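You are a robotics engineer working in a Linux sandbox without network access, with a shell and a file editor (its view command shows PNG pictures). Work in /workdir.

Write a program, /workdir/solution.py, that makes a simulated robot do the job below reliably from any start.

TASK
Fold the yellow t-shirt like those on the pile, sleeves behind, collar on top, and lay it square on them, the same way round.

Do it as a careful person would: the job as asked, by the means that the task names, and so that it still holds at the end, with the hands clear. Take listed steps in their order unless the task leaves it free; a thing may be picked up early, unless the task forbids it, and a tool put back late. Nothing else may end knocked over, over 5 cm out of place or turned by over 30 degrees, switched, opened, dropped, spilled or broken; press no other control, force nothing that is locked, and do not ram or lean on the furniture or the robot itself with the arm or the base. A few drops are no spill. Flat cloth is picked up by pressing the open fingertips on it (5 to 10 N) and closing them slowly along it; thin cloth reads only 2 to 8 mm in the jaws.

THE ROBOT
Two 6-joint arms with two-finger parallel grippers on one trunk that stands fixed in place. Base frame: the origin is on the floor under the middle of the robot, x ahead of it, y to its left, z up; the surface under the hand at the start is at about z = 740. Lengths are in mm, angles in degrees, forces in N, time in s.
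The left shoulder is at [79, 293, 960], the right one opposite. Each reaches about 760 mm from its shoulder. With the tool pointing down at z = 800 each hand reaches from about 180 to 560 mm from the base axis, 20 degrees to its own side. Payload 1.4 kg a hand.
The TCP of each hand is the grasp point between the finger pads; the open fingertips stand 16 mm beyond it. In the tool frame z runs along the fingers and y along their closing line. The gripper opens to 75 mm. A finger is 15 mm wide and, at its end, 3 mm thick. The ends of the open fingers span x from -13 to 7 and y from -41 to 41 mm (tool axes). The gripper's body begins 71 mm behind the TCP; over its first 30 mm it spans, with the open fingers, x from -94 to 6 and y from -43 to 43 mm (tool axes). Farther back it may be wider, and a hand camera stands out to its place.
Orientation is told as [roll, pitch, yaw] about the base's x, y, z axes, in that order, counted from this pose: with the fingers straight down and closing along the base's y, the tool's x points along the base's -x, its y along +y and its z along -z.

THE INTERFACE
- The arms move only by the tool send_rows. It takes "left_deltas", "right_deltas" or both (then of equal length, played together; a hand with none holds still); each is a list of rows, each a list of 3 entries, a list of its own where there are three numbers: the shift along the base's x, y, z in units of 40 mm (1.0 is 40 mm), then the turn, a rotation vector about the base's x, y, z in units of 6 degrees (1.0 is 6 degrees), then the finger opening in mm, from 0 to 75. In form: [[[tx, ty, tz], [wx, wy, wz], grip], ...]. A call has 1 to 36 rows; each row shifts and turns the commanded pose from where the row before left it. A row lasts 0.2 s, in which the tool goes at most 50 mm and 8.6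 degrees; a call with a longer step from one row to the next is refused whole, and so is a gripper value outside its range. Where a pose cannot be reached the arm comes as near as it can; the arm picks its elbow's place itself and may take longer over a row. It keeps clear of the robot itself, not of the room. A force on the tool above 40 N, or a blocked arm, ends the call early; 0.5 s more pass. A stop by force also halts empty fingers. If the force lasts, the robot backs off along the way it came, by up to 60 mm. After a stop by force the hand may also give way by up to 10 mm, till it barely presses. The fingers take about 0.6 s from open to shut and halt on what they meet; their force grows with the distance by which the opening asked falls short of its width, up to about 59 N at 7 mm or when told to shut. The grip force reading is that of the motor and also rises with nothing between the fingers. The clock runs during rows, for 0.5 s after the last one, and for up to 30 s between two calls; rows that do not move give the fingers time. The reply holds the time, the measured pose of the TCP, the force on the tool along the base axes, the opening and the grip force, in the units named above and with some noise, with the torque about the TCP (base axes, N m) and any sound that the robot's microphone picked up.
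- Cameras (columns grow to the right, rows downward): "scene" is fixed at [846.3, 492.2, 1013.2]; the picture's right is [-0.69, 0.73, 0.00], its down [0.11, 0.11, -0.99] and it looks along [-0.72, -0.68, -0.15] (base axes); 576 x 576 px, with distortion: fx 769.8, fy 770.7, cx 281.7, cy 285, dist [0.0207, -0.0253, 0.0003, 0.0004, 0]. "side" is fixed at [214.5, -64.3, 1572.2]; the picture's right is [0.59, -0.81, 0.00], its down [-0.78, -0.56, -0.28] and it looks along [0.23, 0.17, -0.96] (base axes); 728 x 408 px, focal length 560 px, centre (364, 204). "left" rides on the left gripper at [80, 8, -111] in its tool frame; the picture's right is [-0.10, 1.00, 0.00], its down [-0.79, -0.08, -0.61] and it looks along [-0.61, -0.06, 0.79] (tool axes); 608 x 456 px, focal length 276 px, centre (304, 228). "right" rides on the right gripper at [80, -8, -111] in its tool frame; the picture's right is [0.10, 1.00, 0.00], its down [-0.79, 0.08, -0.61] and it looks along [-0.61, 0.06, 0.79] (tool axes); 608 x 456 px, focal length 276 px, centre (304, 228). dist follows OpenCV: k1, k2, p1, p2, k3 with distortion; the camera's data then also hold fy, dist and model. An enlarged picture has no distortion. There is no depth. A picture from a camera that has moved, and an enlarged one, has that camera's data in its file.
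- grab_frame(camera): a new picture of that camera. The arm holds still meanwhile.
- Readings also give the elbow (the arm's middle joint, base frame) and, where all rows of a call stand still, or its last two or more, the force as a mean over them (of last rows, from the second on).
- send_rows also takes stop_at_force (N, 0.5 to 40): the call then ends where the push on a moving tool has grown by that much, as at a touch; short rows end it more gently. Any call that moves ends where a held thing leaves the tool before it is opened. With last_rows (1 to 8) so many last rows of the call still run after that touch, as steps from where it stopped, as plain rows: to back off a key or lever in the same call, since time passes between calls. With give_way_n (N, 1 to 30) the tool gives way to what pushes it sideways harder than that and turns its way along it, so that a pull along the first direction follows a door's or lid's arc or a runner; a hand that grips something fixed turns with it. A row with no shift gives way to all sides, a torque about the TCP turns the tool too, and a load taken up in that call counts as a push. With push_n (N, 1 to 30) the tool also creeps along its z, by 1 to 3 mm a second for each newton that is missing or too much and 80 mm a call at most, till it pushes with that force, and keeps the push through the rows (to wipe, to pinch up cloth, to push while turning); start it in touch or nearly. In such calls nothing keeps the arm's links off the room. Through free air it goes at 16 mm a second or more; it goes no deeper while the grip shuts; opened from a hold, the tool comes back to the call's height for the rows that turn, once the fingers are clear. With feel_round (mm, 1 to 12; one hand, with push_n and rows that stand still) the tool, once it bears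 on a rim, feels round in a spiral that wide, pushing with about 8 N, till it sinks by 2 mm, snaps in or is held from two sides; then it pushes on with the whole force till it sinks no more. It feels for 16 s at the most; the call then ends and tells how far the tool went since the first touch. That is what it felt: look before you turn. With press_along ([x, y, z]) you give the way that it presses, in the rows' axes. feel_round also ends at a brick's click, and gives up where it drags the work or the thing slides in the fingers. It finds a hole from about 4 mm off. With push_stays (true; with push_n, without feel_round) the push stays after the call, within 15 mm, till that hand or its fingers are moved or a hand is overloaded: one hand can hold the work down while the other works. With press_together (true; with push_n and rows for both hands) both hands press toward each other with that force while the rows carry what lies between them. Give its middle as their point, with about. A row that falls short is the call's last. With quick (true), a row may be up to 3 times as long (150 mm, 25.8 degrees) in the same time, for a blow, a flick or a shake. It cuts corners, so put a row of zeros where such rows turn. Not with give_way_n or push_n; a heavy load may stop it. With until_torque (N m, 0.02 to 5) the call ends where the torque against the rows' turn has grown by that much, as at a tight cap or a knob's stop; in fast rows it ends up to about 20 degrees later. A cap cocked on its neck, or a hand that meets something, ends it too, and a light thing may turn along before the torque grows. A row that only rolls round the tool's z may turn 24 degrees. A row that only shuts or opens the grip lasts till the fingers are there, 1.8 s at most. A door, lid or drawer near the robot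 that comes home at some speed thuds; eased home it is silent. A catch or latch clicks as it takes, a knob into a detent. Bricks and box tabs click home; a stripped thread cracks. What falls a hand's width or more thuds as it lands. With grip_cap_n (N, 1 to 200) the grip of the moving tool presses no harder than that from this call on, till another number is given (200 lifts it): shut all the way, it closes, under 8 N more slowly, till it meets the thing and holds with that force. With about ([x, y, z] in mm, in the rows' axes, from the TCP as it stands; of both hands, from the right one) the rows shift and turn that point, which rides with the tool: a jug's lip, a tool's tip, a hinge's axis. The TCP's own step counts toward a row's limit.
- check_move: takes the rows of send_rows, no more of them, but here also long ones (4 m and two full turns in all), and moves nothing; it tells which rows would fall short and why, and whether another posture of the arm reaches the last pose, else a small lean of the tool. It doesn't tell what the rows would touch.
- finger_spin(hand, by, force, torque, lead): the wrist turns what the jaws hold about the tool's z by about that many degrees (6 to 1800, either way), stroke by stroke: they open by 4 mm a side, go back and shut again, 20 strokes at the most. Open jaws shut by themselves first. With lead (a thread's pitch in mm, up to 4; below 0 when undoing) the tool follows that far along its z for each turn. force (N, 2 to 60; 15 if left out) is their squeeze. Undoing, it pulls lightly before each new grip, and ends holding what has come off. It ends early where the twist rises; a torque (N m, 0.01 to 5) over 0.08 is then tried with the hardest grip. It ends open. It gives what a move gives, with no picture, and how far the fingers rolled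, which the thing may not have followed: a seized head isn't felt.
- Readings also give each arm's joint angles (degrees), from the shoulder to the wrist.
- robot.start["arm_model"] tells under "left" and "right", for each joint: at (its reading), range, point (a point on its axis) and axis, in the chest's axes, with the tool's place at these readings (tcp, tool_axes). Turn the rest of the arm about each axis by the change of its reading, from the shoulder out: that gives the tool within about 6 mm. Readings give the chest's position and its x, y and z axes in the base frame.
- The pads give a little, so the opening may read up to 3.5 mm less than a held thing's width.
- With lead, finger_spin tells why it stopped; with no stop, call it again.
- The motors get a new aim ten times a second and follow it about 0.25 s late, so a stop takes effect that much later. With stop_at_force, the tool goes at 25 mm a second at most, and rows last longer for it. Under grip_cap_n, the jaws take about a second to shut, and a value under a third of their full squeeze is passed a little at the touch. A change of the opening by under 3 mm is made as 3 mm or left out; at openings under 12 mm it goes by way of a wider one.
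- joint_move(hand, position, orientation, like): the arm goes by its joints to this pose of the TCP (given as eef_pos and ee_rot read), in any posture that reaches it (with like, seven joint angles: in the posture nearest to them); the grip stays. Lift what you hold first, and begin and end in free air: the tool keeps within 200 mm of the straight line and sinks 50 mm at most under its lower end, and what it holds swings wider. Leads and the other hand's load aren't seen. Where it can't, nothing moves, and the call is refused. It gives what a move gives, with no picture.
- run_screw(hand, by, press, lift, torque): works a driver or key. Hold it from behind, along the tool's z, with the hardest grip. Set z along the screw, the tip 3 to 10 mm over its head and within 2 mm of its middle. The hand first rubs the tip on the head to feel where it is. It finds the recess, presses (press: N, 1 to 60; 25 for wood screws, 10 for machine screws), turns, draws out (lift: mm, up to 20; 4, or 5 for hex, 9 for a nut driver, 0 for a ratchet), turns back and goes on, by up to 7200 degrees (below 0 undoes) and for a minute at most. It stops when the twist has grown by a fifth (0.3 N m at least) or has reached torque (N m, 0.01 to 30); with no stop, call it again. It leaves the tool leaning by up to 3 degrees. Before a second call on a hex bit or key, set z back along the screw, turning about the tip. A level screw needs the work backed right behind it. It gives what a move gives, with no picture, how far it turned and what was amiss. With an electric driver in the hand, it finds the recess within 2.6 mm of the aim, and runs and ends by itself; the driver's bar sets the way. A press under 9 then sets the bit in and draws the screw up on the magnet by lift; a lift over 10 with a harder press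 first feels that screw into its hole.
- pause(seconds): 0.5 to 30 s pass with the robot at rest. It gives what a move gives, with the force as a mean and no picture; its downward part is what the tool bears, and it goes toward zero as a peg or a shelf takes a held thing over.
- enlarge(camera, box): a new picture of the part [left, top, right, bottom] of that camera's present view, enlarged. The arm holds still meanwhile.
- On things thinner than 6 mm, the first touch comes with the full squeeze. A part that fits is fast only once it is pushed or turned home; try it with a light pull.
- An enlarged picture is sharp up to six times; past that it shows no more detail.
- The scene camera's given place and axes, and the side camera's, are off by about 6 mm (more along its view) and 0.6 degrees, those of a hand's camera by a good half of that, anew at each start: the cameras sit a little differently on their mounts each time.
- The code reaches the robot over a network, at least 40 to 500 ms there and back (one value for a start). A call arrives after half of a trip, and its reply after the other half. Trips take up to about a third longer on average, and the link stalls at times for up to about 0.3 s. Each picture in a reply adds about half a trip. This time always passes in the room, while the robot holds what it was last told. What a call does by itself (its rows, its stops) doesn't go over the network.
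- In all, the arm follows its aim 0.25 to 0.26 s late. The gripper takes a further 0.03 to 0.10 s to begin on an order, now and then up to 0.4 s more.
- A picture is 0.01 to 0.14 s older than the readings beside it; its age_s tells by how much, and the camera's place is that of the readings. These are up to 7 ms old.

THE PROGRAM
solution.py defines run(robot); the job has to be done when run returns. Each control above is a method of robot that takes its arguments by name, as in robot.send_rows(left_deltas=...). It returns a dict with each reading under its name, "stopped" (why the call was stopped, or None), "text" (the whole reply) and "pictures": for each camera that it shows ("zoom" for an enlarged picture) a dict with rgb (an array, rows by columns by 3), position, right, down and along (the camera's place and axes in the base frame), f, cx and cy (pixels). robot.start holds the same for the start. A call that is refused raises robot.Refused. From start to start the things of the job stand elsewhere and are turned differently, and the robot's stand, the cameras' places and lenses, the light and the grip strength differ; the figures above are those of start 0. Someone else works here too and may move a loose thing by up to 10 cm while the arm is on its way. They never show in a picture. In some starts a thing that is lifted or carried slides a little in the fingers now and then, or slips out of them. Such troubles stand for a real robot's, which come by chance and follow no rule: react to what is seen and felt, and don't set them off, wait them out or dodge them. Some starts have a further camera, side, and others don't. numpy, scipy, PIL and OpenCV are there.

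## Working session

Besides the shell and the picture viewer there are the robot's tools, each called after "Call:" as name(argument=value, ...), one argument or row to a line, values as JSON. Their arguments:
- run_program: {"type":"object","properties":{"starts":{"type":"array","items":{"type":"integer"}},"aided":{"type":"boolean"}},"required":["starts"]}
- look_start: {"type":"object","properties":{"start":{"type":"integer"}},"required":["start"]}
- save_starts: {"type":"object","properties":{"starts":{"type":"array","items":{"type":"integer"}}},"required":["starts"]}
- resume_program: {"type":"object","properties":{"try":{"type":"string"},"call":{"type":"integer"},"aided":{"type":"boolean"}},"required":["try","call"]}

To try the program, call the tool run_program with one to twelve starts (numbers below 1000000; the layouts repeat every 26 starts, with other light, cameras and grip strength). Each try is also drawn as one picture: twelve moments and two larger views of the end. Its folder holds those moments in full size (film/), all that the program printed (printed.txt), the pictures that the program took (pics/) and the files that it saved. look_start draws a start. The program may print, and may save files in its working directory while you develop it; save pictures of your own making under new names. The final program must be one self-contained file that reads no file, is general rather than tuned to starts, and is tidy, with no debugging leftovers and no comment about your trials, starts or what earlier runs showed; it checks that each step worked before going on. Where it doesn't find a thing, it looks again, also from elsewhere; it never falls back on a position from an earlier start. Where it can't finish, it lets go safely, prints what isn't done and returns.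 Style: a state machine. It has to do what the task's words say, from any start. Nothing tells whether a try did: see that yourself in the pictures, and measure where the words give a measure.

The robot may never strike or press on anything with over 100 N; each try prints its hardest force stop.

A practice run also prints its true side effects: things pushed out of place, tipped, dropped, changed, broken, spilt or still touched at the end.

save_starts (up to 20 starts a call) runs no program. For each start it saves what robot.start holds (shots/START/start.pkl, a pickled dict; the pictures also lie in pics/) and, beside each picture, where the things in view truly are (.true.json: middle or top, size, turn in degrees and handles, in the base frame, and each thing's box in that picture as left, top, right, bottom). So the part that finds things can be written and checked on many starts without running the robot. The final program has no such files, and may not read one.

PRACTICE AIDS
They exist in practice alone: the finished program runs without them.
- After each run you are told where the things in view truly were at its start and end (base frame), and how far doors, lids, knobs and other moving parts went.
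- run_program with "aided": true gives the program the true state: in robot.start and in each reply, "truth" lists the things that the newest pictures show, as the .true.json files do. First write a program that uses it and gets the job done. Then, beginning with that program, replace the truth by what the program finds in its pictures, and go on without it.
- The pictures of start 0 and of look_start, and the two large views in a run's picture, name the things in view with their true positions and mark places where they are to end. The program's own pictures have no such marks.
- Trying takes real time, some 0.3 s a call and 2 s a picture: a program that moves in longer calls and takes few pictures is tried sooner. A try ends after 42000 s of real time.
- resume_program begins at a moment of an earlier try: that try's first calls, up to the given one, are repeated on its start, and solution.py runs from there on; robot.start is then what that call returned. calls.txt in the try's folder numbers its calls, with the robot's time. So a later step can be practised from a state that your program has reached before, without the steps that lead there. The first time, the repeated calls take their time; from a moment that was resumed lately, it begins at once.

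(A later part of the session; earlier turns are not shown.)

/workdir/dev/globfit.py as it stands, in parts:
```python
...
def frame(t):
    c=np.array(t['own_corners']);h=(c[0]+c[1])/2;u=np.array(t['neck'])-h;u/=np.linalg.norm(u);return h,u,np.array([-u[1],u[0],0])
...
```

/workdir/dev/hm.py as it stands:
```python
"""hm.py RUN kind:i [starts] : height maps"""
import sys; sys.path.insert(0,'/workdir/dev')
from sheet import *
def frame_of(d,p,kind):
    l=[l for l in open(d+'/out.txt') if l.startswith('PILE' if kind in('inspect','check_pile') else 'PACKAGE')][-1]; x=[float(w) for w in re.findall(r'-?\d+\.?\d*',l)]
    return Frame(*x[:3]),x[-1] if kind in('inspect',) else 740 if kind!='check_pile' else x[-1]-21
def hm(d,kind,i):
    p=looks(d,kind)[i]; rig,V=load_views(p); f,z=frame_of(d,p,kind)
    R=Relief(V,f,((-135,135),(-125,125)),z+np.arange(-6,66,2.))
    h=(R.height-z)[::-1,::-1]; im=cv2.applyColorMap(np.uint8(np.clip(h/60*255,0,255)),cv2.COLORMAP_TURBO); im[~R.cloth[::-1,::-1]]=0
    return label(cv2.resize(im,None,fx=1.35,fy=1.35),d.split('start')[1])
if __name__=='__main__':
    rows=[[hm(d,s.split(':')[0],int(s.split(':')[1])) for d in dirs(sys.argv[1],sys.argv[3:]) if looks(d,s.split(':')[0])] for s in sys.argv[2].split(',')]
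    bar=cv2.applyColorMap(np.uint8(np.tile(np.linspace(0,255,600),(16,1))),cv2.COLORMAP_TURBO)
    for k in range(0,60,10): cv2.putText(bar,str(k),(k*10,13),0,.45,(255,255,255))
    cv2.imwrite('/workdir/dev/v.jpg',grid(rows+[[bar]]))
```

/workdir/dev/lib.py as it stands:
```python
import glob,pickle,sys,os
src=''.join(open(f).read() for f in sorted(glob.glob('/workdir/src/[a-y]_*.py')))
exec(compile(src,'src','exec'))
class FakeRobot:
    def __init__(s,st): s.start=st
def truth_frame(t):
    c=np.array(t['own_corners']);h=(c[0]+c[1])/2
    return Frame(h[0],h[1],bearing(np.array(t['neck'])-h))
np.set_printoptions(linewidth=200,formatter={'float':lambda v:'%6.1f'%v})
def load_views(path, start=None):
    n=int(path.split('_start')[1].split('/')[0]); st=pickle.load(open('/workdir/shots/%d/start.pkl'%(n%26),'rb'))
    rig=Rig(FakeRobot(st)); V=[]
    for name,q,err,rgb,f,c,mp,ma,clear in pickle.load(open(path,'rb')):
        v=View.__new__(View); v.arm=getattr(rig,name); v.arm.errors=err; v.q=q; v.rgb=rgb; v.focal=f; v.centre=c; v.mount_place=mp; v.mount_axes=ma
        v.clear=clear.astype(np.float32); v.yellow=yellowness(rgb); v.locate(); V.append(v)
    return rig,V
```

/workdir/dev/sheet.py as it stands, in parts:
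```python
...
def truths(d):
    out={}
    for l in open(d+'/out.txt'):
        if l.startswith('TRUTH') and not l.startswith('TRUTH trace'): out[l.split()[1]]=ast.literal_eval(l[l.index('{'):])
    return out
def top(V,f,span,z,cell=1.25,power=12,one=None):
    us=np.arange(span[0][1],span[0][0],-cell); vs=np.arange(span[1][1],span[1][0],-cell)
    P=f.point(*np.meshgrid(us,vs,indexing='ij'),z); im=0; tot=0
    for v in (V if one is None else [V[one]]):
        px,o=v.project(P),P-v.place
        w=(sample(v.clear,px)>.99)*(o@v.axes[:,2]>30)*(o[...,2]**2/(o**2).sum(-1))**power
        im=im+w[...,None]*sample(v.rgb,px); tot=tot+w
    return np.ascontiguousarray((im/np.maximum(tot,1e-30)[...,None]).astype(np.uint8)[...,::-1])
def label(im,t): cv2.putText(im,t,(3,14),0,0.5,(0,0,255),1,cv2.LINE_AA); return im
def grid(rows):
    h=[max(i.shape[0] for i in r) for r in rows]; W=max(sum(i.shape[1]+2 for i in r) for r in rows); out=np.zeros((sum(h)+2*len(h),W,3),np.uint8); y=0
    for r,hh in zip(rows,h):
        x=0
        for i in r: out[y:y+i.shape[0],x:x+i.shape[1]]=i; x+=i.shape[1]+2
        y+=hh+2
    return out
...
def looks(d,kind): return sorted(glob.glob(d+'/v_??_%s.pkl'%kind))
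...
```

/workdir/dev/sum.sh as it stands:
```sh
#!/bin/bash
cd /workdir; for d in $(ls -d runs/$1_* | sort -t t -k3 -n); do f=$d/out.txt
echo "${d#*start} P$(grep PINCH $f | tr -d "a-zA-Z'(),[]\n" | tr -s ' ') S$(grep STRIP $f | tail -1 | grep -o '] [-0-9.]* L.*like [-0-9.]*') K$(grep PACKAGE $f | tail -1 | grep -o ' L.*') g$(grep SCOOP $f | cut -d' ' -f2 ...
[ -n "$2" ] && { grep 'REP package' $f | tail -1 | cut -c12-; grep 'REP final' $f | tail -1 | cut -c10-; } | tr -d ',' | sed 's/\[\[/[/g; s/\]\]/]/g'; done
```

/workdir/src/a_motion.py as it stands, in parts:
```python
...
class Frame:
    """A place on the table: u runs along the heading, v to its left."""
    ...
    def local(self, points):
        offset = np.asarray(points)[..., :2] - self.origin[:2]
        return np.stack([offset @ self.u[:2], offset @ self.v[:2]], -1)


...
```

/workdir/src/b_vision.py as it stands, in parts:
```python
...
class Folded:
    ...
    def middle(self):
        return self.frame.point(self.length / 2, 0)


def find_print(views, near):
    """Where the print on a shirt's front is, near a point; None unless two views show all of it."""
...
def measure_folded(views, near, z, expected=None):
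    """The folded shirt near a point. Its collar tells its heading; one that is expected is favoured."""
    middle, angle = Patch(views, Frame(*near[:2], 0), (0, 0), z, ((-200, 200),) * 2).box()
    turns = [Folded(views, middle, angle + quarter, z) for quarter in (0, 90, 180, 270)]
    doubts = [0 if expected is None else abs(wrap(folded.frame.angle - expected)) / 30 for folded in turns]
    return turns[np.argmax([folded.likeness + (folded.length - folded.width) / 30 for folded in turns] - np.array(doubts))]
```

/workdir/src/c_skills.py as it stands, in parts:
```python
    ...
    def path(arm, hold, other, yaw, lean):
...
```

Call:
run_program(
  starts=[2526,2530,2536,2545,2561,2563,2566,2573,2576,2580,2585,2595],
  aided=true,
)

```text
start 2526: the program ran to its end; ended at 295 s after 249 calls; force stops 0; side effects: none; picture: runs/034_start2526/film.png
truly, at the start (base frame, mm): yellow t-shirt middle [430.0, 33.0, 742.0], its own corners (two of the hem, then the upper outer ends) [[202.0, -138.0, 742.0], [195.0, 195.0, 742.0], [540.0, 288.0, 743.0], [550.0, -217.0, 743.0]], the middle of its top edge [633.0, 37.0, 742.0], 100% lying open; folded yellow t-shirt middle [444.0, -409.0, 792.0], turned -104.0 degrees; folded yellow t-shirt middle [445.0, -422.0, 771.0], turned -103.0 degrees; folded yellow t-shirt middle [451.0, -415.0, 750.0], turned -106.0 degrees
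truly, at the end (base frame, mm): yellow t-shirt middle [427.0, -409.0, 815.0], its own corners (two of the hem, then the upper outer ends) [[508.0, -394.0, 816.0], [480.0, -460.0, 813.0], [485.0, -394.0, 811.0], [447.0, -474.0, 817.0]], the middle of its top edge [510.0, -437.0, 805.0], 28% lying open; folded yellow t-shirt middle [444.0, -409.0, 792.0], turned -104.0 degrees; folded yellow t-shirt middle [445.0, -422.0, 771.0], turned -103.0 degrees; folded yellow t-shirt middle [451.0, -415.0, 750.0], turned -106.0 degrees
The shirt lies folded on the pile.

start 2530: the program ran to its end; ended at 278 s after 226 calls; force stops 0; side effects: none; picture: runs/034_start2530/film.png
truly, at the start (base frame, mm): yellow t-shirt middle [476.0, 73.0, 742.0], its own corners (two of the hem, then the upper outer ends) [[313.0, -161.0, 742.0], [202.0, 153.0, 742.0], [500.0, 349.0, 743.0], [668.0, -127.0, 743.0]], the middle of its top edge [667.0, 141.0, 742.0], 100% lying open; folded yellow t-shirt middle [367.0, -401.0, 792.0], turned -103.0 degrees; folded yellow t-shirt middle [368.0, -414.0, 771.0], turned -102.0 degrees; folded yellow t-shirt middle [374.0, -408.0, 750.0], turned -105.0 degrees
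truly, at the end (base frame, mm): yellow t-shirt middle [350.0, -399.0, 815.0], its own corners (two of the hem, then the upper outer ends) [[437.0, -368.0, 811.0], [409.0, -476.0, 816.0], [376.0, -375.0, 807.0], [357.0, -463.0, 820.0]], the middle of its top edge [464.0, -428.0, 804.0], 29% lying open; folded yellow t-shirt middle [367.0, -401.0, 792.0], turned -103.0 degrees; folded yellow t-shirt middle [368.0, -414.0, 771.0], turned -102.0 degrees; folded yellow t-shirt middle [374.0, -408.0, 750.0], turned -105.0 degrees
The shirt lies folded on the pile.

start 2536: the program ran to its end; ended at 69 s after 59 calls; force stops 0; side effects: none; picture: runs/034_start2536/film.png
truly, at the start (base frame, mm): yellow t-shirt middle [513.0, 156.0, 742.0], its own corners (two of the hem, then the upper outer ends) [[299.0, -33.0, 742.0], [266.0, 298.0, 742.0], [602.0, 418.0, 743.0], [652.0, -84.0, 743.0]], the middle of its top edge [715.0, 176.0, 742.0], 100% lying open; folded yellow t-shirt middle [519.0, -361.0, 792.0], turned -97.0 degrees; folded yellow t-shirt middle [522.0, -372.0, 771.0], turned -95.0 degrees; folded yellow t-shirt middle [528.0, -369.0, 750.0], turned -98.0 degrees
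truly, at the end (base frame, mm): yellow t-shirt middle [528.0, 13.0, 742.0], its own corners (two of the hem, then the upper outer ends) [[301.0, -155.0, 742.0], [296.0, 178.0, 742.0], [644.0, 266.0, 742.0], [641.0, -237.0, 742.0]], the middle of its top edge [728.0, 12.0, 742.0], 100% lying open; folded yellow t-shirt middle [519.0, -361.0, 792.0], turned -97.0 degrees; folded yellow t-shirt middle [522.0, -372.0, 771.0], turned -95.0 degrees; folded yellow t-shirt middle [528.0, -369.0, 750.0], turned -98.0 degrees
CRASH TypeError("unsupported operand type(s) for -: 'NoneType' and 'float'")

start 2545: the program ran to its end; ended at 299 s after 246 calls; force stops 0; side effects: none; picture: runs/034_start2545/film.png
truly, at the start (base frame, mm): yellow t-shirt middle [487.0, -98.0, 742.0], its own corners (two of the hem, then the upper outer ends) [[237.0, -235.0, 742.0], [277.0, 95.0, 742.0], [631.0, 139.0, 743.0], [571.0, -362.0, 743.0]], the middle of its top edge [688.0, -122.0, 742.0], 100% lying open; folded yellow t-shirt middle [507.0, -489.0, 792.0], turned -118.0 degrees; folded yellow t-shirt middle [504.0, -492.0, 771.0], turned -117.0 degrees; folded yellow t-shirt middle [512.0, -490.0, 750.0], turned -120.0 degrees
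truly, at the end (base frame, mm): yellow t-shirt middle [488.0, -482.0, 815.0], its own corners (two of the hem, then the upper outer ends) [[589.0, -468.0, 811.0], [552.0, -543.0, 817.0], [518.0, -454.0, 811.0], [492.0, -541.0, 826.0]], the middle of its top edge [579.0, -543.0, 804.0], 29% lying open; folded yellow t-shirt middle [507.0, -489.0, 792.0], turned -118.0 degrees; folded yellow t-shirt middle [504.0, -492.0, 771.0], turned -117.0 degrees; folded yellow t-shirt middle [512.0, -490.0, 750.0], turned -120.0 degrees
The shirt lies folded on the pile.

start 2561: the program ran to its end; ended at 381 s after 250 calls; force stops 0; side effects: none; picture: runs/034_start2561/film.png
truly, at the start (base frame, mm): yellow t-shirt middle [487.0, 62.0, 742.0], its own corners (two of the hem, then the upper outer ends) [[233.0, -67.0, 742.0], [284.0, 262.0, 742.0], [640.0, 294.0, 743.0], [561.0, -205.0, 743.0]], the middle of its top edge [687.0, 31.0, 742.0], 100% lying open; folded yellow t-shirt middle [371.0, -384.0, 792.0], turned -90.0 degrees; folded yellow t-shirt middle [377.0, -390.0, 771.0], turned -88.0 degrees; folded yellow t-shirt middle [380.0, -386.0, 750.0], turned -91.0 degrees
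truly, at the end (base frame, mm): yellow t-shirt middle [368.0, -385.0, 815.0], its own corners (two of the hem, then the upper outer ends) [[442.0, -348.0, 812.0], [441.0, -433.0, 811.0], [381.0, -340.0, 811.0], [408.0, -450.0, 818.0]], the middle of its top edge [486.0, -383.0, 804.0], 29% lying open; folded yellow t-shirt middle [371.0, -384.0, 792.0], turned -90.0 degrees; folded yellow t-shirt middle [377.0, -390.0, 771.0], turned -88.0 degrees; folded yellow t-shirt middle [380.0, -386.0, 750.0], turned -91.0 degrees
The shirt lies folded on the pile.

start 2563: the program ran to its end; ended at 320 s after 248 calls; force stops 0; side effects: none; picture: runs/034_start2563/film.png
truly, at the start (base frame, mm): yellow t-shirt middle [441.0, -20.0, 742.0], its own corners (two of the hem, then the upper outer ends) [[193.0, -161.0, 742.0], [228.0, 170.0, 742.0], [581.0, 219.0, 743.0], [529.0, -283.0, 743.0]], the middle of its top edge [643.0, -41.0, 742.0], 100% lying open; folded yellow t-shirt middle [388.0, -470.0, 792.0], turned -91.0 degrees; folded yellow t-shirt middle [393.0, -477.0, 771.0], turned -90.0 degrees; folded yellow t-shirt middle [397.0, -473.0, 750.0], turned -92.0 degrees
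truly, at the end (base frame, mm): yellow t-shirt middle [378.0, -475.0, 815.0], its own corners (two of the hem, then the upper outer ends) [[450.0, -444.0, 812.0], [448.0, -527.0, 815.0], [409.0, -444.0, 814.0], [406.0, -530.0, 821.0]], the middle of its top edge [467.0, -481.0, 804.0], 28% lying open; folded yellow t-shirt middle [388.0, -470.0, 792.0], turned -91.0 degrees; folded yellow t-shirt middle [393.0, -477.0, 771.0], turned -90.0 degrees; folded yellow t-shirt middle [397.0, -473.0, 750.0], turned -92.0 degrees
The shirt lies folded on the pile.

start 2566: the program ran to its end; ended at 311 s after 243 calls; force stops 0; side effects: none; picture: runs/034_start2566/film.png
truly, at the start (base frame, mm): yellow t-shirt middle [536.0, 106.0, 742.0], its own corners (two of the hem, then the upper outer ends) [[315.0, -74.0, 742.0], [295.0, 258.0, 742.0], [636.0, 364.0, 743.0], [666.0, -139.0, 743.0]], the middle of its top edge [738.0, 118.0, 742.0], 100% lying open; folded yellow t-shirt middle [435.0, -304.0, 792.0], turned -106.0 degrees; folded yellow t-shirt middle [435.0, -315.0, 771.0], turned -105.0 degrees; folded yellow t-shirt middle [442.0, -309.0, 750.0], turned -108.0 degrees
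truly, at the end (base frame, mm): yellow t-shirt middle [419.0, -302.0, 816.0], its own corners (two of the hem, then the upper outer ends) [[513.0, -295.0, 814.0], [500.0, -344.0, 816.0], [455.0, -253.0, 812.0], [437.0, -350.0, 815.0]], the middle of its top edge [523.0, -335.0, 807.0], 26% lying open; folded yellow t-shirt middle [435.0, -304.0, 792.0], turned -106.0 degrees; folded yellow t-shirt middle [435.0, -315.0, 771.0], turned -105.0 degrees; folded yellow t-shirt middle [442.0, -309.0, 750.0], turned -108.0 degrees
The shirt lies folded on the pile.

start 2573: the program ran to its end; ended at 325 s after 266 calls; force stops 0; side effects: none; picture: runs/034_start2573/film.png
truly, at the start (base frame, mm): yellow t-shirt middle [540.0, 103.0, 742.0], its own corners (two of the hem, then the upper outer ends) [[302.0, -53.0, 742.0], [316.0, 279.0, 742.0], [666.0, 350.0, 743.0], [644.0, -154.0, 743.0]], the middle of its top edge [743.0, 94.0, 742.0], 100% lying open; folded yellow t-shirt middle [492.0, -352.0, 792.0], turned -91.0 degrees; folded yellow t-shirt middle [497.0, -359.0, 771.0], turned -90.0 degrees; folded yellow t-shirt middle [501.0, -355.0, 750.0], turned -93.0 degrees
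truly, at the end (base frame, mm): yellow t-shirt middle [473.0, -365.0, 815.0], its own corners (two of the hem, then the upper outer ends) [[561.0, -318.0, 811.0], [557.0, -422.0, 814.0], [491.0, -322.0, 810.0], [497.0, -422.0, 822.0]], the middle of its top edge [587.0, -382.0, 804.0], 29% lying open; folded yellow t-shirt middle [492.0, -352.0, 792.0], turned -91.0 degrees; folded yellow t-shirt middle [497.0, -359.0, 771.0], turned -90.0 degrees; folded yellow t-shirt middle [501.0, -355.0, 750.0], turned -93.0 degrees
Trouble in check_pile: the collar on the pile does not show
The shirt lies folded on the pile.

start 2576: the program ran to its end; ended at 321 s after 244 calls; force stops 0; side effects: none; picture: runs/034_start2576/film.png
truly, at the start (base frame, mm): yellow t-shirt middle [498.0, 139.0, 742.0], its own corners (two of the hem, then the upper outer ends) [[315.0, -81.0, 742.0], [232.0, 242.0, 742.0], [546.0, 412.0, 743.0], [672.0, -77.0, 743.0]], the middle of its top edge [694.0, 190.0, 742.0], 100% lying open; folded yellow t-shirt middle [540.0, -360.0, 792.0], turned -93.0 degrees; folded yellow t-shirt middle [544.0, -368.0, 771.0], turned -91.0 degrees
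truly, at the end (base frame, mm): yellow t-shirt middle [520.0, -357.0, 817.0], its own corners (two of the hem, then the upper outer ends) [[606.0, -318.0, 811.0], [598.0, -402.0, 813.0], [541.0, -305.0, 811.0], [502.0, -332.0, 815.0]], the middle of its top edge [629.0, -363.0, 804.0], 27% lying open; folded yellow t-shirt middle [540.0, -362.0, 792.0], turned -92.0 degrees; folded yellow t-shirt middle [544.0, -368.0, 771.0], turned -91.0 degrees; folded yellow t-shirt middle [549.0, -365.0, 750.0], turned -94.0 degrees
The shirt lies folded on the pile.

start 2580: the program ran to its end; ended at 350 s after 247 calls; force stops 0; side effects: none; picture: runs/034_start2580/film.png
truly, at the start (base frame, mm): yellow t-shirt middle [476.0, 107.0, 742.0], its own corners (two of the hem, then the upper outer ends) [[298.0, -117.0, 742.0], [208.0, 204.0, 742.0], [517.0, 381.0, 743.0], [655.0, -105.0, 743.0]], the middle of its top edge [671.0, 162.0, 742.0], 100% lying open; folded yellow t-shirt middle [318.0, -292.0, 792.0], turned -79.0 degrees; folded yellow t-shirt middle [325.0, -293.0, 771.0], turned -78.0 degrees; folded yellow t-shirt middle [329.0, -286.0, 750.0], turned -81.0 degrees
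truly, at the end (base frame, mm): yellow t-shirt middle [302.0, -290.0, 814.0], its own corners (two of the hem, then the upper outer ends) [[378.0, -219.0, 811.0], [400.0, -308.0, 813.0], [306.0, -262.0, 807.0], [334.0, -337.0, 816.0]], the middle of its top edge [415.0, -276.0, 804.0], 29% lying open; folded yellow t-shirt middle [318.0, -292.0, 792.0], turned -79.0 degrees; folded yellow t-shirt middle [325.0, -293.0, 771.0], turned -78.0 degrees; folded yellow t-shirt middle [329.0, -286.0, 750.0], turned -81.0 degrees
The shirt lies folded on the pile.

start 2585: the program ran to its end; ended at 321 s after 245 calls; force stops 0; side effects: none; picture: runs/034_start2585/film.png
truly, at the start (base frame, mm): yellow t-shirt middle [465.0, 112.0, 742.0], its own corners (two of the hem, then the upper outer ends) [[192.0, 28.0, 742.0], [298.0, 344.0, 742.0], [654.0, 315.0, 743.0], [493.0, -164.0, 743.0]], the middle of its top edge [657.0, 48.0, 742.0], 100% lying open; folded yellow t-shirt middle [384.0, -370.0, 792.0], turned -81.0 degrees; folded yellow t-shirt middle [390.0, -371.0, 771.0], turned -79.0 degrees; folded yellow t-shirt middle [395.0, -364.0, 750.0], turned -82.0 degrees
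truly, at the end (base frame, mm): yellow t-shirt middle [370.0, -365.0, 815.0], its own corners (two of the hem, then the upper outer ends) [[430.0, -260.0, 815.0], [467.0, -382.0, 815.0], [379.0, -342.0, 807.0], [399.0, -409.0, 821.0]], the middle of its top edge [475.0, -336.0, 804.0], 28% lying open; folded yellow t-shirt middle [384.0, -370.0, 792.0], turned -81.0 degrees; folded yellow t-shirt middle [390.0, -371.0, 771.0], turned -79.0 degrees; folded yellow t-shirt middle [395.0, -364.0, 750.0], turned -82.0 degrees
The shirt lies folded on the pile.

start 2595: the program ran to its end; ended at 328 s after 236 calls; force stops 0; side effects: none; picture: runs/034_start2595/film.png
truly, at the start (base frame, mm): yellow t-shirt middle [533.0, -136.0, 742.0], its own corners (two of the hem, then the upper outer ends) [[299.0, -299.0, 742.0], [305.0, 34.0, 742.0], [651.0, 114.0, 742.0], [644.0, -390.0, 743.0]], the middle of its top edge [736.0, -140.0, 742.0], 100% lying open; folded yellow t-shirt middle [405.0, -557.0, 792.0], turned -96.0 degrees; folded yellow t-shirt middle [408.0, -568.0, 771.0], turned -95.0 degrees; folded yellow t-shirt middle [414.0, -564.0, 750.0], turned -98.0 degrees
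truly, at the end (base frame, mm): yellow t-shirt middle [385.0, -542.0, 816.0], its own corners (two of the hem, then the upper outer ends) [[465.0, -509.0, 811.0], [456.0, -582.0, 819.0], [423.0, -539.0, 807.0], [388.0, -541.0, 817.0]], the middle of its top edge [478.0, -560.0, 804.0], 27% lying open; folded yellow t-shirt middle [405.0, -557.0, 792.0], turned -96.0 degrees; folded yellow t-shirt middle [408.0, -568.0, 771.0], turned -95.0 degrees; folded yellow t-shirt middle [414.0, -564.0, 750.0], turned -98.0 degrees
The shirt lies folded on the pile.
```

```bash
cd /workdir; tail -32 runs/034_start2536/out.txt | grep -v '^    \|TRUTH' | cut -c1-220; grep ERRORS runs/034_start2536/out.txt; dev/sum.sh 034; for d in runs/034_*; do echo ${d#*start} $(grep COLLAR $d/out.txt) $(grep 'REP package' $d/out.txt | tail -1 | grep -o 'top [0-9]*') $(grep 'REP [hldf]' $d/out.txt | grep -o 'REP [a-z]*\|top [0-9]*'| sed 's/REP\|top//') $(grep 'REP final' $d/out.txt | grep -o 'neck.*'); done; python3 dev/fin.py 034 inspect:0; cp dev/v.jpg dev/v2.jpg; python3 dev/hm.py 034 check_package:-1,inspect:0
```

```text
TROUBLE fold_side TypeError("unsupported operand type(s) for -: 'NoneType' and 'float'")
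['fold_side', 'take_side', 'g', 'pinch', 'touch', 'settle']
Traceback (most recent call last):
  File "solution.py", line 1452, in run
  File "solution.py", line 1129, in run
  File "solution.py", line 1430, in state
  File "solution.py", line 1223, in fold_side
  File "solution.py", line 963, in fold_side
  File "solution.py", line 938, in take_side
  File "solution.py", line 1404, in g
  File "solution.py", line 883, in pinch
  File "solution.py", line 789, in touch
  File "solution.py", line 393, in settle
TypeError: unsupported operand type(s) for -: 'NoneType' and 'float'

ERRORS [-0.2 0.4 1.2 1.8 -1.0 0.3 -0.0 -0.8 -0.0 -3.5 -0.4 -0.4 1.9 4.3 -3.2] [1.1 2.4 -1.0 3.1 1.1 0.5 -0.1 0.3 0.0 -7.2 -0.2 -4.0 -1.9 -4.3 8.5]
2526 P 2.3 3.2 2.6 3.2 2.9 3.8 S] -0.0 L 439 W 178 neck -2 like 1.6 K L 229 W 184 neck -3 like -0.1 g8.1 [-14 0 58 -93 105 -57] O [9 -0 5 1]
2530 P 2.1 3.1 2.3 5.0 2.3 2.3 S] 2.2 L 444 W 180 neck -2 like 2.8 K L 223 W 192 neck 1 like 0.0 g8.6 [-8 0 58 -97 103 -60] O [5 3 6 12]
2536 P S K g 
2545 P 2.3 2.9 3.1 3.8 2.5 2.0 S] -0.7 L 440 W 182 neck 9 like 2.8 K L 218 W 188 neck -5 like 1.6 g7.7 [-2 10 58 -95 100 -59] O [3 -3 6 16]
2561 P 2.2 3.0 2.8 3.2 3.2 3.0 S] 0.4 L 439 W 178 neck -3 like 2.7 K L 220 W 184 neck 7 like 1.3 g5.8 [-14 0 58 -93 108 -56] O [-3 17 0 8]
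2563 P 1.6 3.9 2.8 3.0 3.0 3.0 S] 2.3 L 434 W 182 neck 1 like 2.0 K L 226 W 182 neck 5 like 2.5 g8.1 [-12 5 58 -93 104 -56] O [-1 2 9 7]
2566 P 2.3 3.8 3.0 3.4 2.7 3.0 S] 1.4 L 447 W 164 neck 0 like 2.7 K L 211 W 178 neck -1 like 1.4 g7.2 [-4 0 58 -89 100 -52] O [3 -2 2 4]
2573 P 2.5 4.2 2.8 3.6 2.8 3.4 S] 0.8 L 442 W 180 neck 0 like 2.7 K L 216 W 186 neck -6 like 1.5 g7.6 [-16 0 58 -93 100 -57] O [1 -1 19 5]
2576 P 2.4 1.8 2.4 4.5 2.1 2.8 S] 0.7 L 448 W 180 neck 2 like 2.7 K L 222 W 190 neck -1 like 2.0 g7.7 [-4 15 58 -95 104 -58] O [7 -5 0 6]
2580 P 3.0 4.1 3.0 3.7 3.7 3.3 S] 1.7 L 441 W 178 neck 5 like 2.7 K L 218 W 186 neck -18 like -0.6 g5.5 [-2 0 58 -95 103 -58] O [3 0 2 20]
2585 P 1.9 3.1 3.1 3.4 3.1 3.1 S] 1.2 L 443 W 180 neck -9 like 2.7 K L 215 W 186 neck 8 like 1.5 g7.1 [-6 0 58 -95 97 -57] O [-1 0 0 20]
2595 P 2.6 1.9 2.2 3.5 2.6 3.2 S] -0.3 L 441 W 178 neck 9 like 2.5 K L 228 W 184 neck 4 like 0.9 g7.8 [-2 10 58 -93 100 -54] O [7 -6 -2 14]
2526 COLLAR (27, 8) top 770 held 861 let 844 done 842 final 842 neck [70, -10] c [-17, -2] top 842 pile [-1, 2] -1
2530 COLLAR (27, 8) top 775 held 860 let 849 done 842 final 842 neck [103, 2] c [-15, 4] top 842 pile [2, 6] 0
2536
2545 COLLAR (27, 8) top 773 held 859 let 851 done 838 final 838 neck [89, -4] c [-20, 5] top 838 pile [0, 8] 1
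2561 COLLAR (27, 8) top 781 held 848 done 839 final 839 neck [117, -2] c [-1, -1] top 839 pile [2, -1] -1
2563 COLLAR (27, 8) top 781 held 849 done 840 final 840 neck [85, -2] c [-4, 3] top 840 pile [5, 8] -0
2566 COLLAR (27, 8) top 776 held 849 done 839 final 839 neck [95, -3] c [-14, 0] top 839 pile [2, 2] 0
2573 COLLAR (27, 8) top 782 held 858 done 843 final 843 neck [108, -19] c [-6, -5] top 843 pile [12, 8] 1
2576 COLLAR (27, 8) top 772 held 857 done 846 final 846 neck [89, 1] c [-20, 4] top 846 pile [0, 0] -0
2580 COLLAR (27, 8) top 778 held 860 done 835 final 835 neck [100, 7] c [-13, 13] top 835 pile [2, 8] 1
2585 COLLAR (27, 8) top 777 held 856 done 838 final 838 neck [87, 15] c [-21, 6] top 838 pile [-8, -2] -1
2595 COLLAR (27, 8) top 777 held 851 done 837 final 837 neck [65, 7] c [-30, 16] top 837 pile [-8, 3] -1
```

View /workdir/dev/v2.jpg

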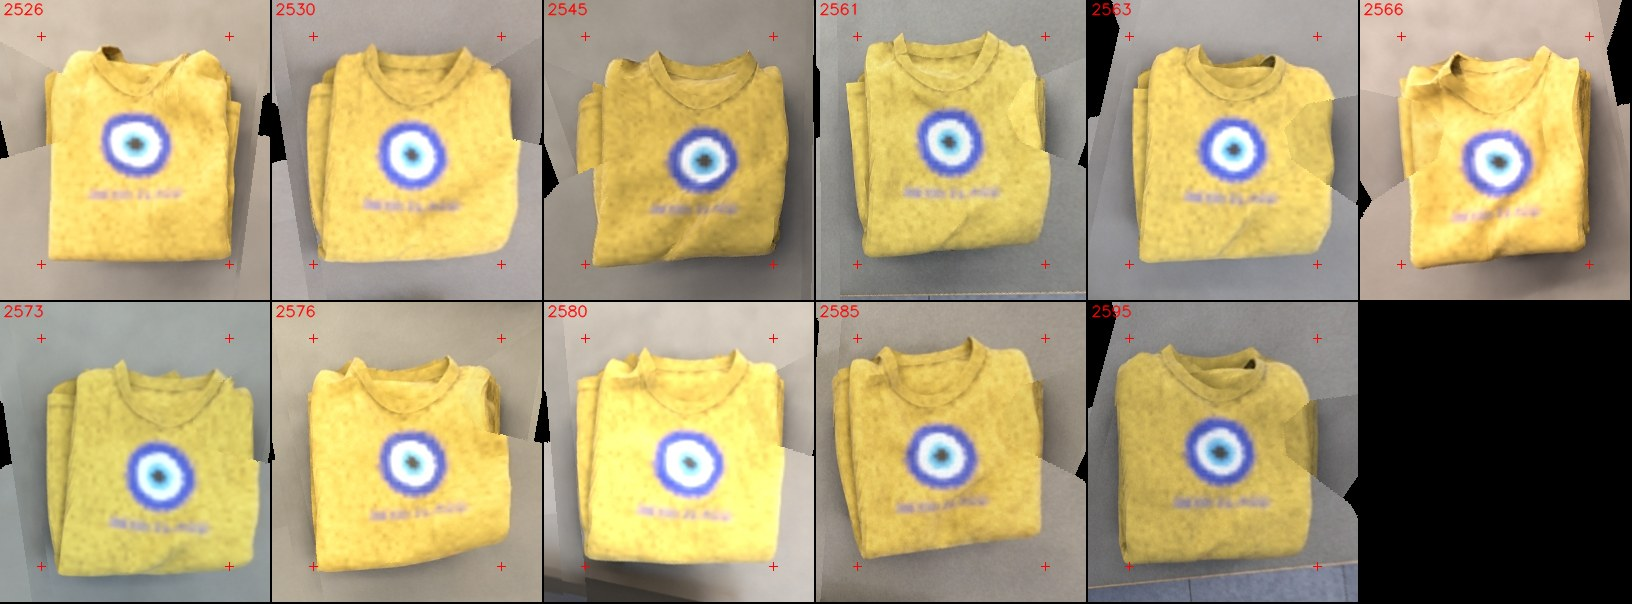

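View /workdir/dev/v.jpg

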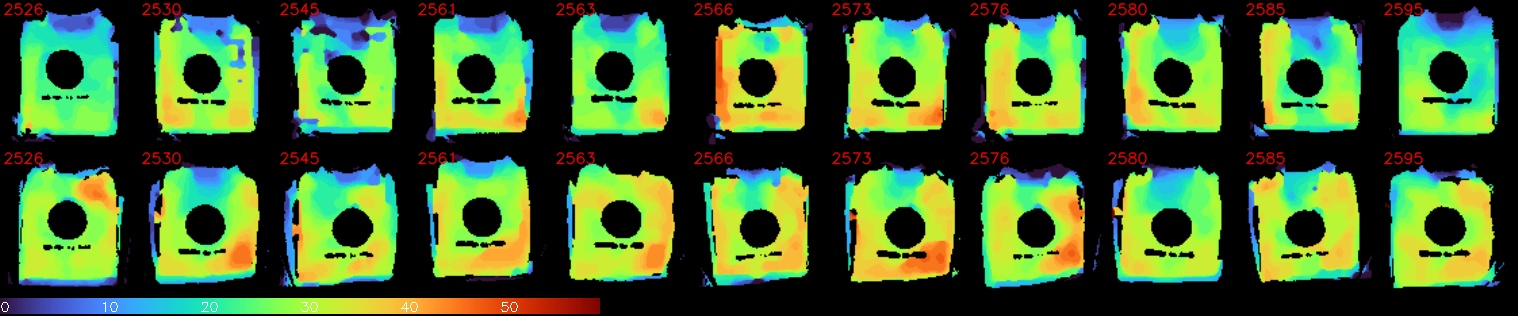

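```bash
cd /workdir; cat > dev/shear.py <<'E'
import sys,re,glob,numpy as np
for d in sorted(glob.glob('/workdir/runs/%s_*'%sys.argv[1])):
    R={}
    for l in open(d+'/out.txt'):
        if l.startswith('REP'): R.setdefault(l.split()[1],[]).append(np.array(re.findall(r'-?\d+',l),float))
    if 'final' not in R: continue
    f=lambda x:(x[[1,3,5,7,9]]-x[11]).astype(int)
    print(d[-4:],'first',f(R['package'][0]),'pack',f(R['package'][-1]),*[ '%s %s'%(k,f(R[k][-1])-f(R['package'][-1])) for k in ('held','final') if k in R],'c-pile',R['final'][-1][10:12]-R['final'][-1][13:15])
E
python3 dev/shear.py 034; python3 - <<'E'
import sys; sys.path.insert(0,'/workdir/dev')
from sheet import *
rows=[[],[],[]]
for n in ('2545','2573','2580','2585','2561'):
    d='/workdir/runs/034_start'+n
    for r,(kind,k) in zip(rows,(('check_package',None),('inspect',0),('inspect',3))):
        p=looks(d,kind)[-1]; rig,V=load_views(p); t=truths(d)[os.path.basename(p)[2:-4]]; c=np.array(t['centre']); f=Frame(*c[:2],t['pile'][1]+90)
        o=np.argsort([f.local(v.place)[1] for v in V]); k=o[-1] if k in(None,0) else o[0]
        r.append(label(top(V,f,((-130,150),(-145,145)),c[2]+8,0.9,one=k),n+' %d'%f.local(V[k].place)[1]))
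cv2.imwrite('/workdir/dev/v.jpg',grid(rows))
E
```

```text
2526 first [ 29 -32  26 -56  -6] pack [ 30 -32  28 -58  -6] held [ 2 -5 -1  5 -2] final [ 4 -5  0  0 -2] c-pile [-16.  -4.]
2530 first [ 43 -52  36 -55   6] pack [ 41 -54  32 -55   2] held [ 8 -6 -4 -5 -5] final [ 9 -8 -3 -6 -4] c-pile [-17.  -2.]
2545 first [ 47 -29  37 -47   1] pack [ 49 -30  39 -48  -2] held [ 9  7 -2 -1 -3] final [13  8  0 -1 -7] c-pile [-20.  -3.]
2561 first [ 25 -49  43 -60   3] pack [ 27 -49  45 -62   0] held [ 8 -1 -2 -2 -1] final [ 8 -1 -1 -4 -1] c-pile [-3.  0.]
2563 first [ 26 -41  37 -46   6] pack [ 28 -44  38 -48   4] held [ 3 -4 -7 -7 -6] final [ 3 -8 -7 -7 -9] c-pile [-9. -5.]
2566 first [ 21 -24  54 -39  -7] pack [ 23 -26  57 -38  -4] held [10  8 -1 -3  1] final [10  8  0 -3  1] c-pile [-16.  -2.]
2573 first [ 46 -46  46 -50  -5] pack [ 47 -45  49 -51  -8] held [  0 -10  -8  -5  -7] final [  2 -10  -6  -6  -6] c-pile [-18. -13.]
2576 first [ 40 -38  54  24  -3] pack [ 39 -39  54  25  -7] held [ 0 -3 -3 -2  4] final [ 2 -4 -1  0  4] c-pile [-20.   4.]
2580 first [ 42 -35  27 -48  -3] pack [ 43 -35  24 -49  -6] held [12  0  3 -3 -1] final [13  0  3 -3  0] c-pile [-15.   5.]
2585 first [ 78 -46  24 -45  12] pack [ 78 -45  28 -46   8] held [14 10 -8 -4  1] final [14 10 -7 -3  1] c-pile [-13.   8.]
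2595 first [ 35 -25   7   3  -3] pack [ 36 -27   9   3  -5] held [ 3 -5 -3 -3 -4] final [ 4 -6 -3 -2 -4] c-pile [-22.  13.]
```

View /workdir/dev/v.jpg

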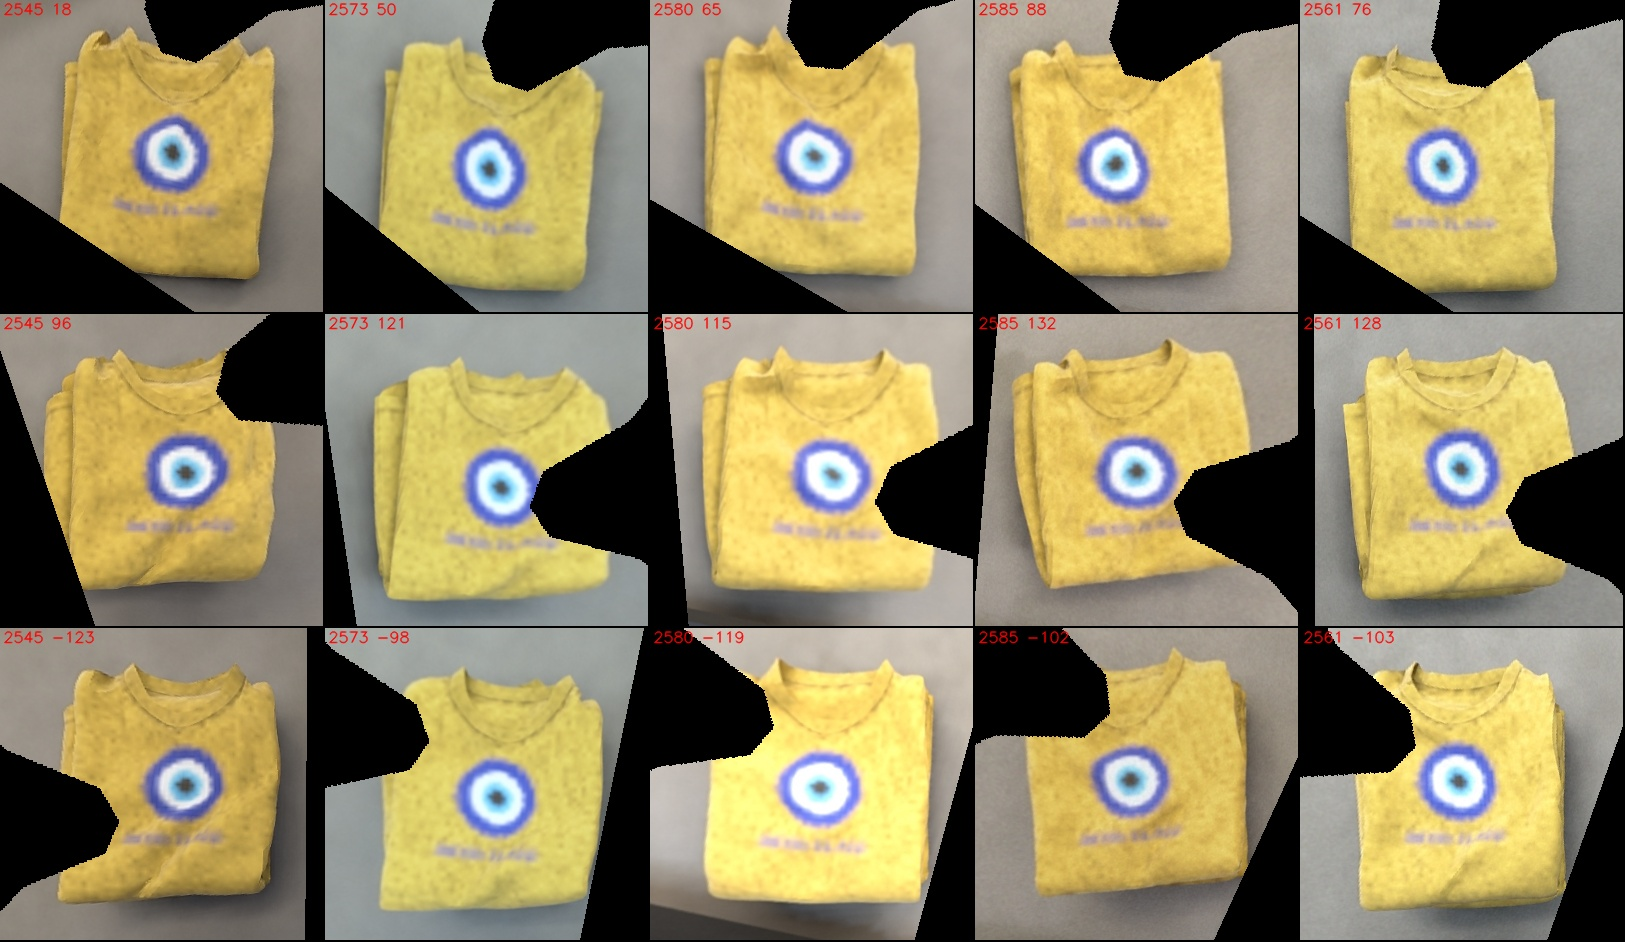

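```bash
cd /workdir; cat dev/widths.py; python3 dev/widths.py 033;  python3 dev/widths.py 034; grep -B1 -A3 'TROUBLE' runs/034_start2573/out.txt | cut -c1-200; grep PILE runs/03[34]*/out.txt | cut -c15- | sed 's/.out.txt:PILE//' | awk '{printf "%s ", $0; if (NR%2==0) print ""}' | sed 's/\(\.[0-9]\)[0-9]*/\1/g'
```

```text
import sys,glob,ast,re,numpy as np
A=[]
for d in sorted(glob.glob('/workdir/runs/%s_*'%sys.argv[1])):
    L=open(d+'/out.txt').read().split('\n'); S=[l for l in L if l.startswith('STRIP')]
    if len(S)<2: continue
    s=S[1]; a=np.array(ast.literal_eval(s[s.index('[['):])); p=[l for l in L if l.startswith('PILE')][0]
    print(d.split('start')[1],*a[0],'|',*a[1],re.search('L.* W \d+',p).group()); A.append(a)
print(np.median([a for a in A if a.shape[1]==9],0))
2445 -91 -93 -93 -91 -91 -89 -89 -89 -83 | 95 93 93 93 91 89 89 87 83 LE [293.7 -377.2] -10.2 L 216 W 182
2451 -87 -87 -89 -87 -87 -85 -85 -85 -85 | 87 87 87 87 87 87 87 85 81 LE [340.7 -419.7] 15.1 L 214 W 178
2456 -91 -91 -91 -91 -87 -85 -85 -85 -85 | 89 91 91 89 89 87 87 83 77 LE [356.6 -510.6] -11.1 L 212 W 182
2461 -89 -89 -87 -89 -87 -85 -87 -85 -83 | 89 91 91 87 87 87 85 83 79 LE [437.5 -354.2] -22.2 L 216 W 178
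2475 -87 -89 -89 -91 -91 -89 -89 -89 -87 | 89 87 87 89 91 91 91 89 87 LE [366.3 -353.4] -6.5 L 214 W 182
2480 -93 -93 -95 -95 -93 -89 -87 -85 -81 | 93 93 95 95 93 89 85 85 81 LE [407.7 -403.0] -5.6 L 215 W 182
2486 -93 -93 -89 -89 -89 -87 -89 -89 -89 | 89 89 89 89 89 91 89 89 85 LE [429.3 -394.7] -30.5 L 216 W 182
2492 -99 -101 -101 -95 -93 -89 -89 -89 -87 | 99 99 99 99 97 91 87 83 77 LE [470.6 -490.3] -19.6 L 219 W 186
2496 -85 -85 -87 -87 -87 -85 -85 -83 -81 | 87 85 85 85 87 85 85 85 79 LE [446.3 -322.6] -9.1 L 215 W 180
2499 -81 -81 -81 -83 -83 -81 -81 -81 -79 | 81 81 83 83 83 83 81 79 79 LE [377.5 -502.8] 18.4 L 213 W 172
2505 -85 -85 -87 -85 -83 -81 -81 -79 -79 | 87 85 85 85 85 83 81 77 75 LE [428.7 -343.7] -15.6 L 214 W 178
2515 -91 -87 -89 -89 -85 -85 -87 -87 -85 | 87 87 87 87 87 87 87 87 83 LE [504.6 -575.8] 18.5 L 213 W 176
[[-90. -89. -89. -89. -87. -85. -87. -85. -84.]
 [ 89.  88.  88.  88.  88.  87.  87.  85.  80.]]
2526 -91 -91 -93 -91 -89 -87 -87 -87 -85 | 91 91 91 91 89 89 87 87 81 LE [444.6 -410.7] -13.9 L 214 W 182
2530 -91 -93 -93 -91 -91 -89 -87 -87 -83 | 95 93 91 91 91 89 87 85 83 LE [363.2 -406.7] -13.1 L 212 W 180
2545 -91 -91 -91 -91 -91 -91 -89 -89 -89 | 91 91 91 91 91 91 89 89 83 LE [503.3 -496.4] -29.2 L 214 W 182
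2561 -93 -91 -89 -87 -87 -85 -85 -87 -83 | 87 89 89 89 91 89 85 83 79 LE [368.1 -384.0] 1.3 L 214 W 180
2563 -77 -93 -97 -93 -91 -89 -89 -89 -85 | 93 93 93 93 93 91 89 89 85 LE [381.8 -477.5] -0.3 L 215 W 182
2566 -85 -83 -83 -81 -81 -81 -81 -83 -83 | 81 81 81 81 83 83 83 83 79 LE [432.8 -304.4] -16.2 L 212 W 178
2573 -91 -91 -91 -91 -91 -87 -87 -87 -85 | 91 91 91 91 89 89 87 85 81 LE [479.6 -359.3] -1.6 L 213 W 180
2576 -91 -95 -95 -91 -89 -87 -85 -83 -79 | 91 93 93 91 91 87 87 85 79 LE [539.8 -361.6] -1.6 L 214 W 182
2580 -91 -89 -91 -91 -89 -87 -87 -87 -87 | 87 91 91 91 89 89 87 87 81 LE [317.2 -300.0] 10.3 L 214 W 180
2585 -99 -95 -91 -89 -89 -87 -87 -87 -85 | 89 91 91 91 91 91 87 83 81 LE [392.0 -366.3] 10.5 L 215 W 184
2595 -89 -89 -89 -89 -89 -89 -87 -89 -85 | 87 89 89 89 91 89 87 87 83 LE [413.1 -559.8] -5.2 L 216 W 182
[[-91. -91. -91. -91. -89. -87. -87. -87. -85.]
 [ 91.  91.  91.  91.  91.  89.  87.  85.  81.]]
TRUTH 10_check_pile {'c': [[562, 26, 749], [554, -66, 750], [491, 35, 749], [493, -65, 754]], 'neck': [586.0, -32.0, 742.0], 'top': 782.0, 'centre': [472.0, -12.0, 752.0], 'size': None, 'pile': [[492.
TROUBLE check_pile Trouble('the collar on the pile does not show')
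['measure_pile']
  #216 send_ t=258.9 l [338.3 251.2 962.1] [1.9 -1.0 -0.7] g30.0 F[-2.5 0.7 -1.0]  
  #217 send_ t=260.9 r [428.7 -315.1 1005.4] [8.8 -2.0 -86.0] g30.0 F[2.1 -1.0 1.1]  
2445 [293.7 -377.2] -10.2 L 216 W 182 neck 5 like 2.0 801.1 2445 [293.7 -376.7] -10.1 L 214 W 180 neck 5 like 1.6 802.6 
2451 [340.7 -419.7] 15.1 L 214 W 178 neck 3 like 1.6 800.2 2451 [340.9 -420.4] 14.8 L 214 W 178 neck 5 like 1.7 800.4 
2456 [356.6 -510.6] -11.1 L 212 W 182 neck 2 like 1.9 798.8 2456 [356.4 -511.6] -11.9 L 215 W 182 neck 3 like 1.7 798.0 
2461 [437.5 -354.2] -22.2 L 216 W 178 neck 5 like 2.2 799.8 2461 [437.5 -354.0] -21.9 L 216 W 178 neck 5 like 1.9 800.3 
2475 [366.3 -353.4] -6.5 L 214 W 182 neck 2 like 1.9 799.5 2475 [366.6 -353.6] -6.4 L 214 W 180 neck 3 like 1.8 799.7 
2480 [407.7 -403.0] -5.6 L 215 W 182 neck 3 like 1.8 802.6 2480 [408.1 -403.8] -5.3 L 216 W 182 neck 4 like 2.1 801.4 
2486 [429.3 -394.7] -30.5 L 216 W 182 neck 4 like 2.1 797.4 2486 [429.3 -394.8] -30.5 L 216 W 182 neck 4 like 2.1 797.6 
2492 [470.6 -490.3] -19.6 L 219 W 186 neck 4 like 2.1 796.7 2492 [470.6 -490.4] -19.5 L 218 W 182 neck 3 like 1.9 797.1 
2496 [446.3 -322.6] -9.1 L 215 W 180 neck 3 like 1.8 798.7 2496 [446.2 -322.6] -8.8 L 214 W 179 neck 3 like 1.9 798.9 
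2499 [377.5 -502.8] 18.4 L 213 W 172 neck 3 like 1.4 799.6 2499 [378.1 -503.0] 18.2 L 211 W 172 neck 4 like 2.3 798.5 
2505 [428.7 -343.7] -15.6 L 214 W 178 neck 3 like 1.7 801.9 2505 [428.4 -344.3] -15.4 L 212 W 178 neck 4 like 1.9 800.7 
2515 [504.6 -575.8] 18.5 L 213 W 176 neck 3 like 1.5 803.8 2515 [504.5 -577.0] 18.4 L 217 W 178 neck 1 like 1.9 800.6 
2526 [444.6 -410.7] -13.9 L 214 W 182 neck 5 like 2.0 799.5 2526 [444.4 -411.4] -13.4 L 214 W 180 neck 4 like 1.9 800.5 
2530 [363.2 -406.7] -13.1 L 212 W 180 neck 3 like 1.4 804.6 2530 [363.3 -406.1] -13.3 L 212 W 178 neck 3 like 1.7 804.1 
2536 [509.9 -364.7] -6.4 L 214 W 182 neck 4 like 1.9 801.6 2545 [503.3 -496.4] -29.2 L 214 W 182 neck 4 like 2.2 797.1 
2545 [503.2 -496.5] -29.2 L 216 W 182 neck 5 like 2.0 796.8 2561 [368.1 -384.0] 1.3 L 214 W 180 neck 3 like 1.5 801.7 
2561 [368.9 -383.5] 1.1 L 212 W 178 neck 3 like 1.7 801.7 2563 [381.8 -477.5] -0.3 L 215 W 182 neck 2 like 2.0 797.2 
2563 [382.5 -477.8] -0.6 L 215 W 180 neck 3 like 1.7 797.9 2566 [432.8 -304.4] -16.2 L 212 W 178 neck 4 like 1.8 805.7 
2566 [432.7 -305.7] -16.2 L 214 W 178 neck 4 like 2.0 802.6 2573 [479.6 -359.3] -1.6 L 213 W 180 neck 3 like 1.6 798.6 
2573 [479.4 -359.8] -1.7 L 214 W 180 neck 3 like 1.9 797.7 2576 [539.8 -361.6] -1.6 L 214 W 182 neck 2 like 2.0 802.1 
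2576 [539.6 -361.6] -1.6 L 212 W 182 neck 4 like 1.7 803.9 2580 [317.2 -300.0] 10.3 L 214 W 180 neck 3 like 1.6 804.0 
2580 [317.5 -300.3] 10.2 L 215 W 178 neck 3 like 1.8 803.8 2585 [392.0 -366.3] 10.5 L 215 W 184 neck 3 like 1.5 797.8 
2585 [391.7 -366.6] 10.5 L 214 W 182 neck 3 like 1.4 799.0 2595 [413.1 -559.8] -5.2 L 216 W 182 neck 1 like 2.0 797.1 
2595 [413.0 -560.6] -5.4 L 216 W 182 neck 1 like 2.0 797.2 /workdir/dev/widths.py:7: SyntaxWarning: invalid escape sequence '\d'
  print(d.split('start')[1],*a[0],'|',*a[1],re.search('L.* W \d+',p).group()); A.append(a)
/workdir/dev/widths.py:7: SyntaxWarning: invalid escape sequence '\d'
  print(d.split('start')[1],*a[0],'|',*a[1],re.search('L.* W \d+',p).group()); A.append(a)
```

```bash
cd /workdir; python3 - <<'E'
import sys; sys.path.insert(0,'/workdir/dev')
from sheet import *
d='/workdir/runs/034_start2573'; rows=[]
for p in looks(d,'check_pile'):
    rig,V=load_views(p); m=find_print(V,np.array([479.6,-359.3,802])); f=measure_folded(V,m,m[2]-5); print(m,f.middle(),f.frame.angle,f.length,f.width,f.likeness)
    for k in range(4): print('  ',find_print(V[:k]+V[k+1:],np.array([479.6,-359.3,802])))
    rows.append([top(V,Frame(479.6,-359.3,0),((-150,150),(-150,150)),802,1.2,one=k) for k in range(4)])
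cv2.imwrite('/workdir/dev/v.jpg',grid(rows[:1]))
E
```

```text
[ 445.0 -362.0  826.2] [ 473.9 -359.4  740.0] -2.2642274289250963 189.10732186732187 146.0 -1.0879017921150438
   [ 468.7 -356.5  798.7]
   [ 439.1 -360.7  829.1]
   [ 437.0 -369.1  848.1]
   [ 439.4 -368.1  840.7]
[ 469.2 -356.5  797.4] [ 479.5 -360.0  740.0] -1.7103749732232245 214.68610909090913 180.0 1.8479750704020235
   [ 468.9 -356.5  797.2]
   [ 468.8 -356.5  797.4]
   [ 469.2 -356.6  797.8]
   [ 469.7 -356.3  797.3]
```

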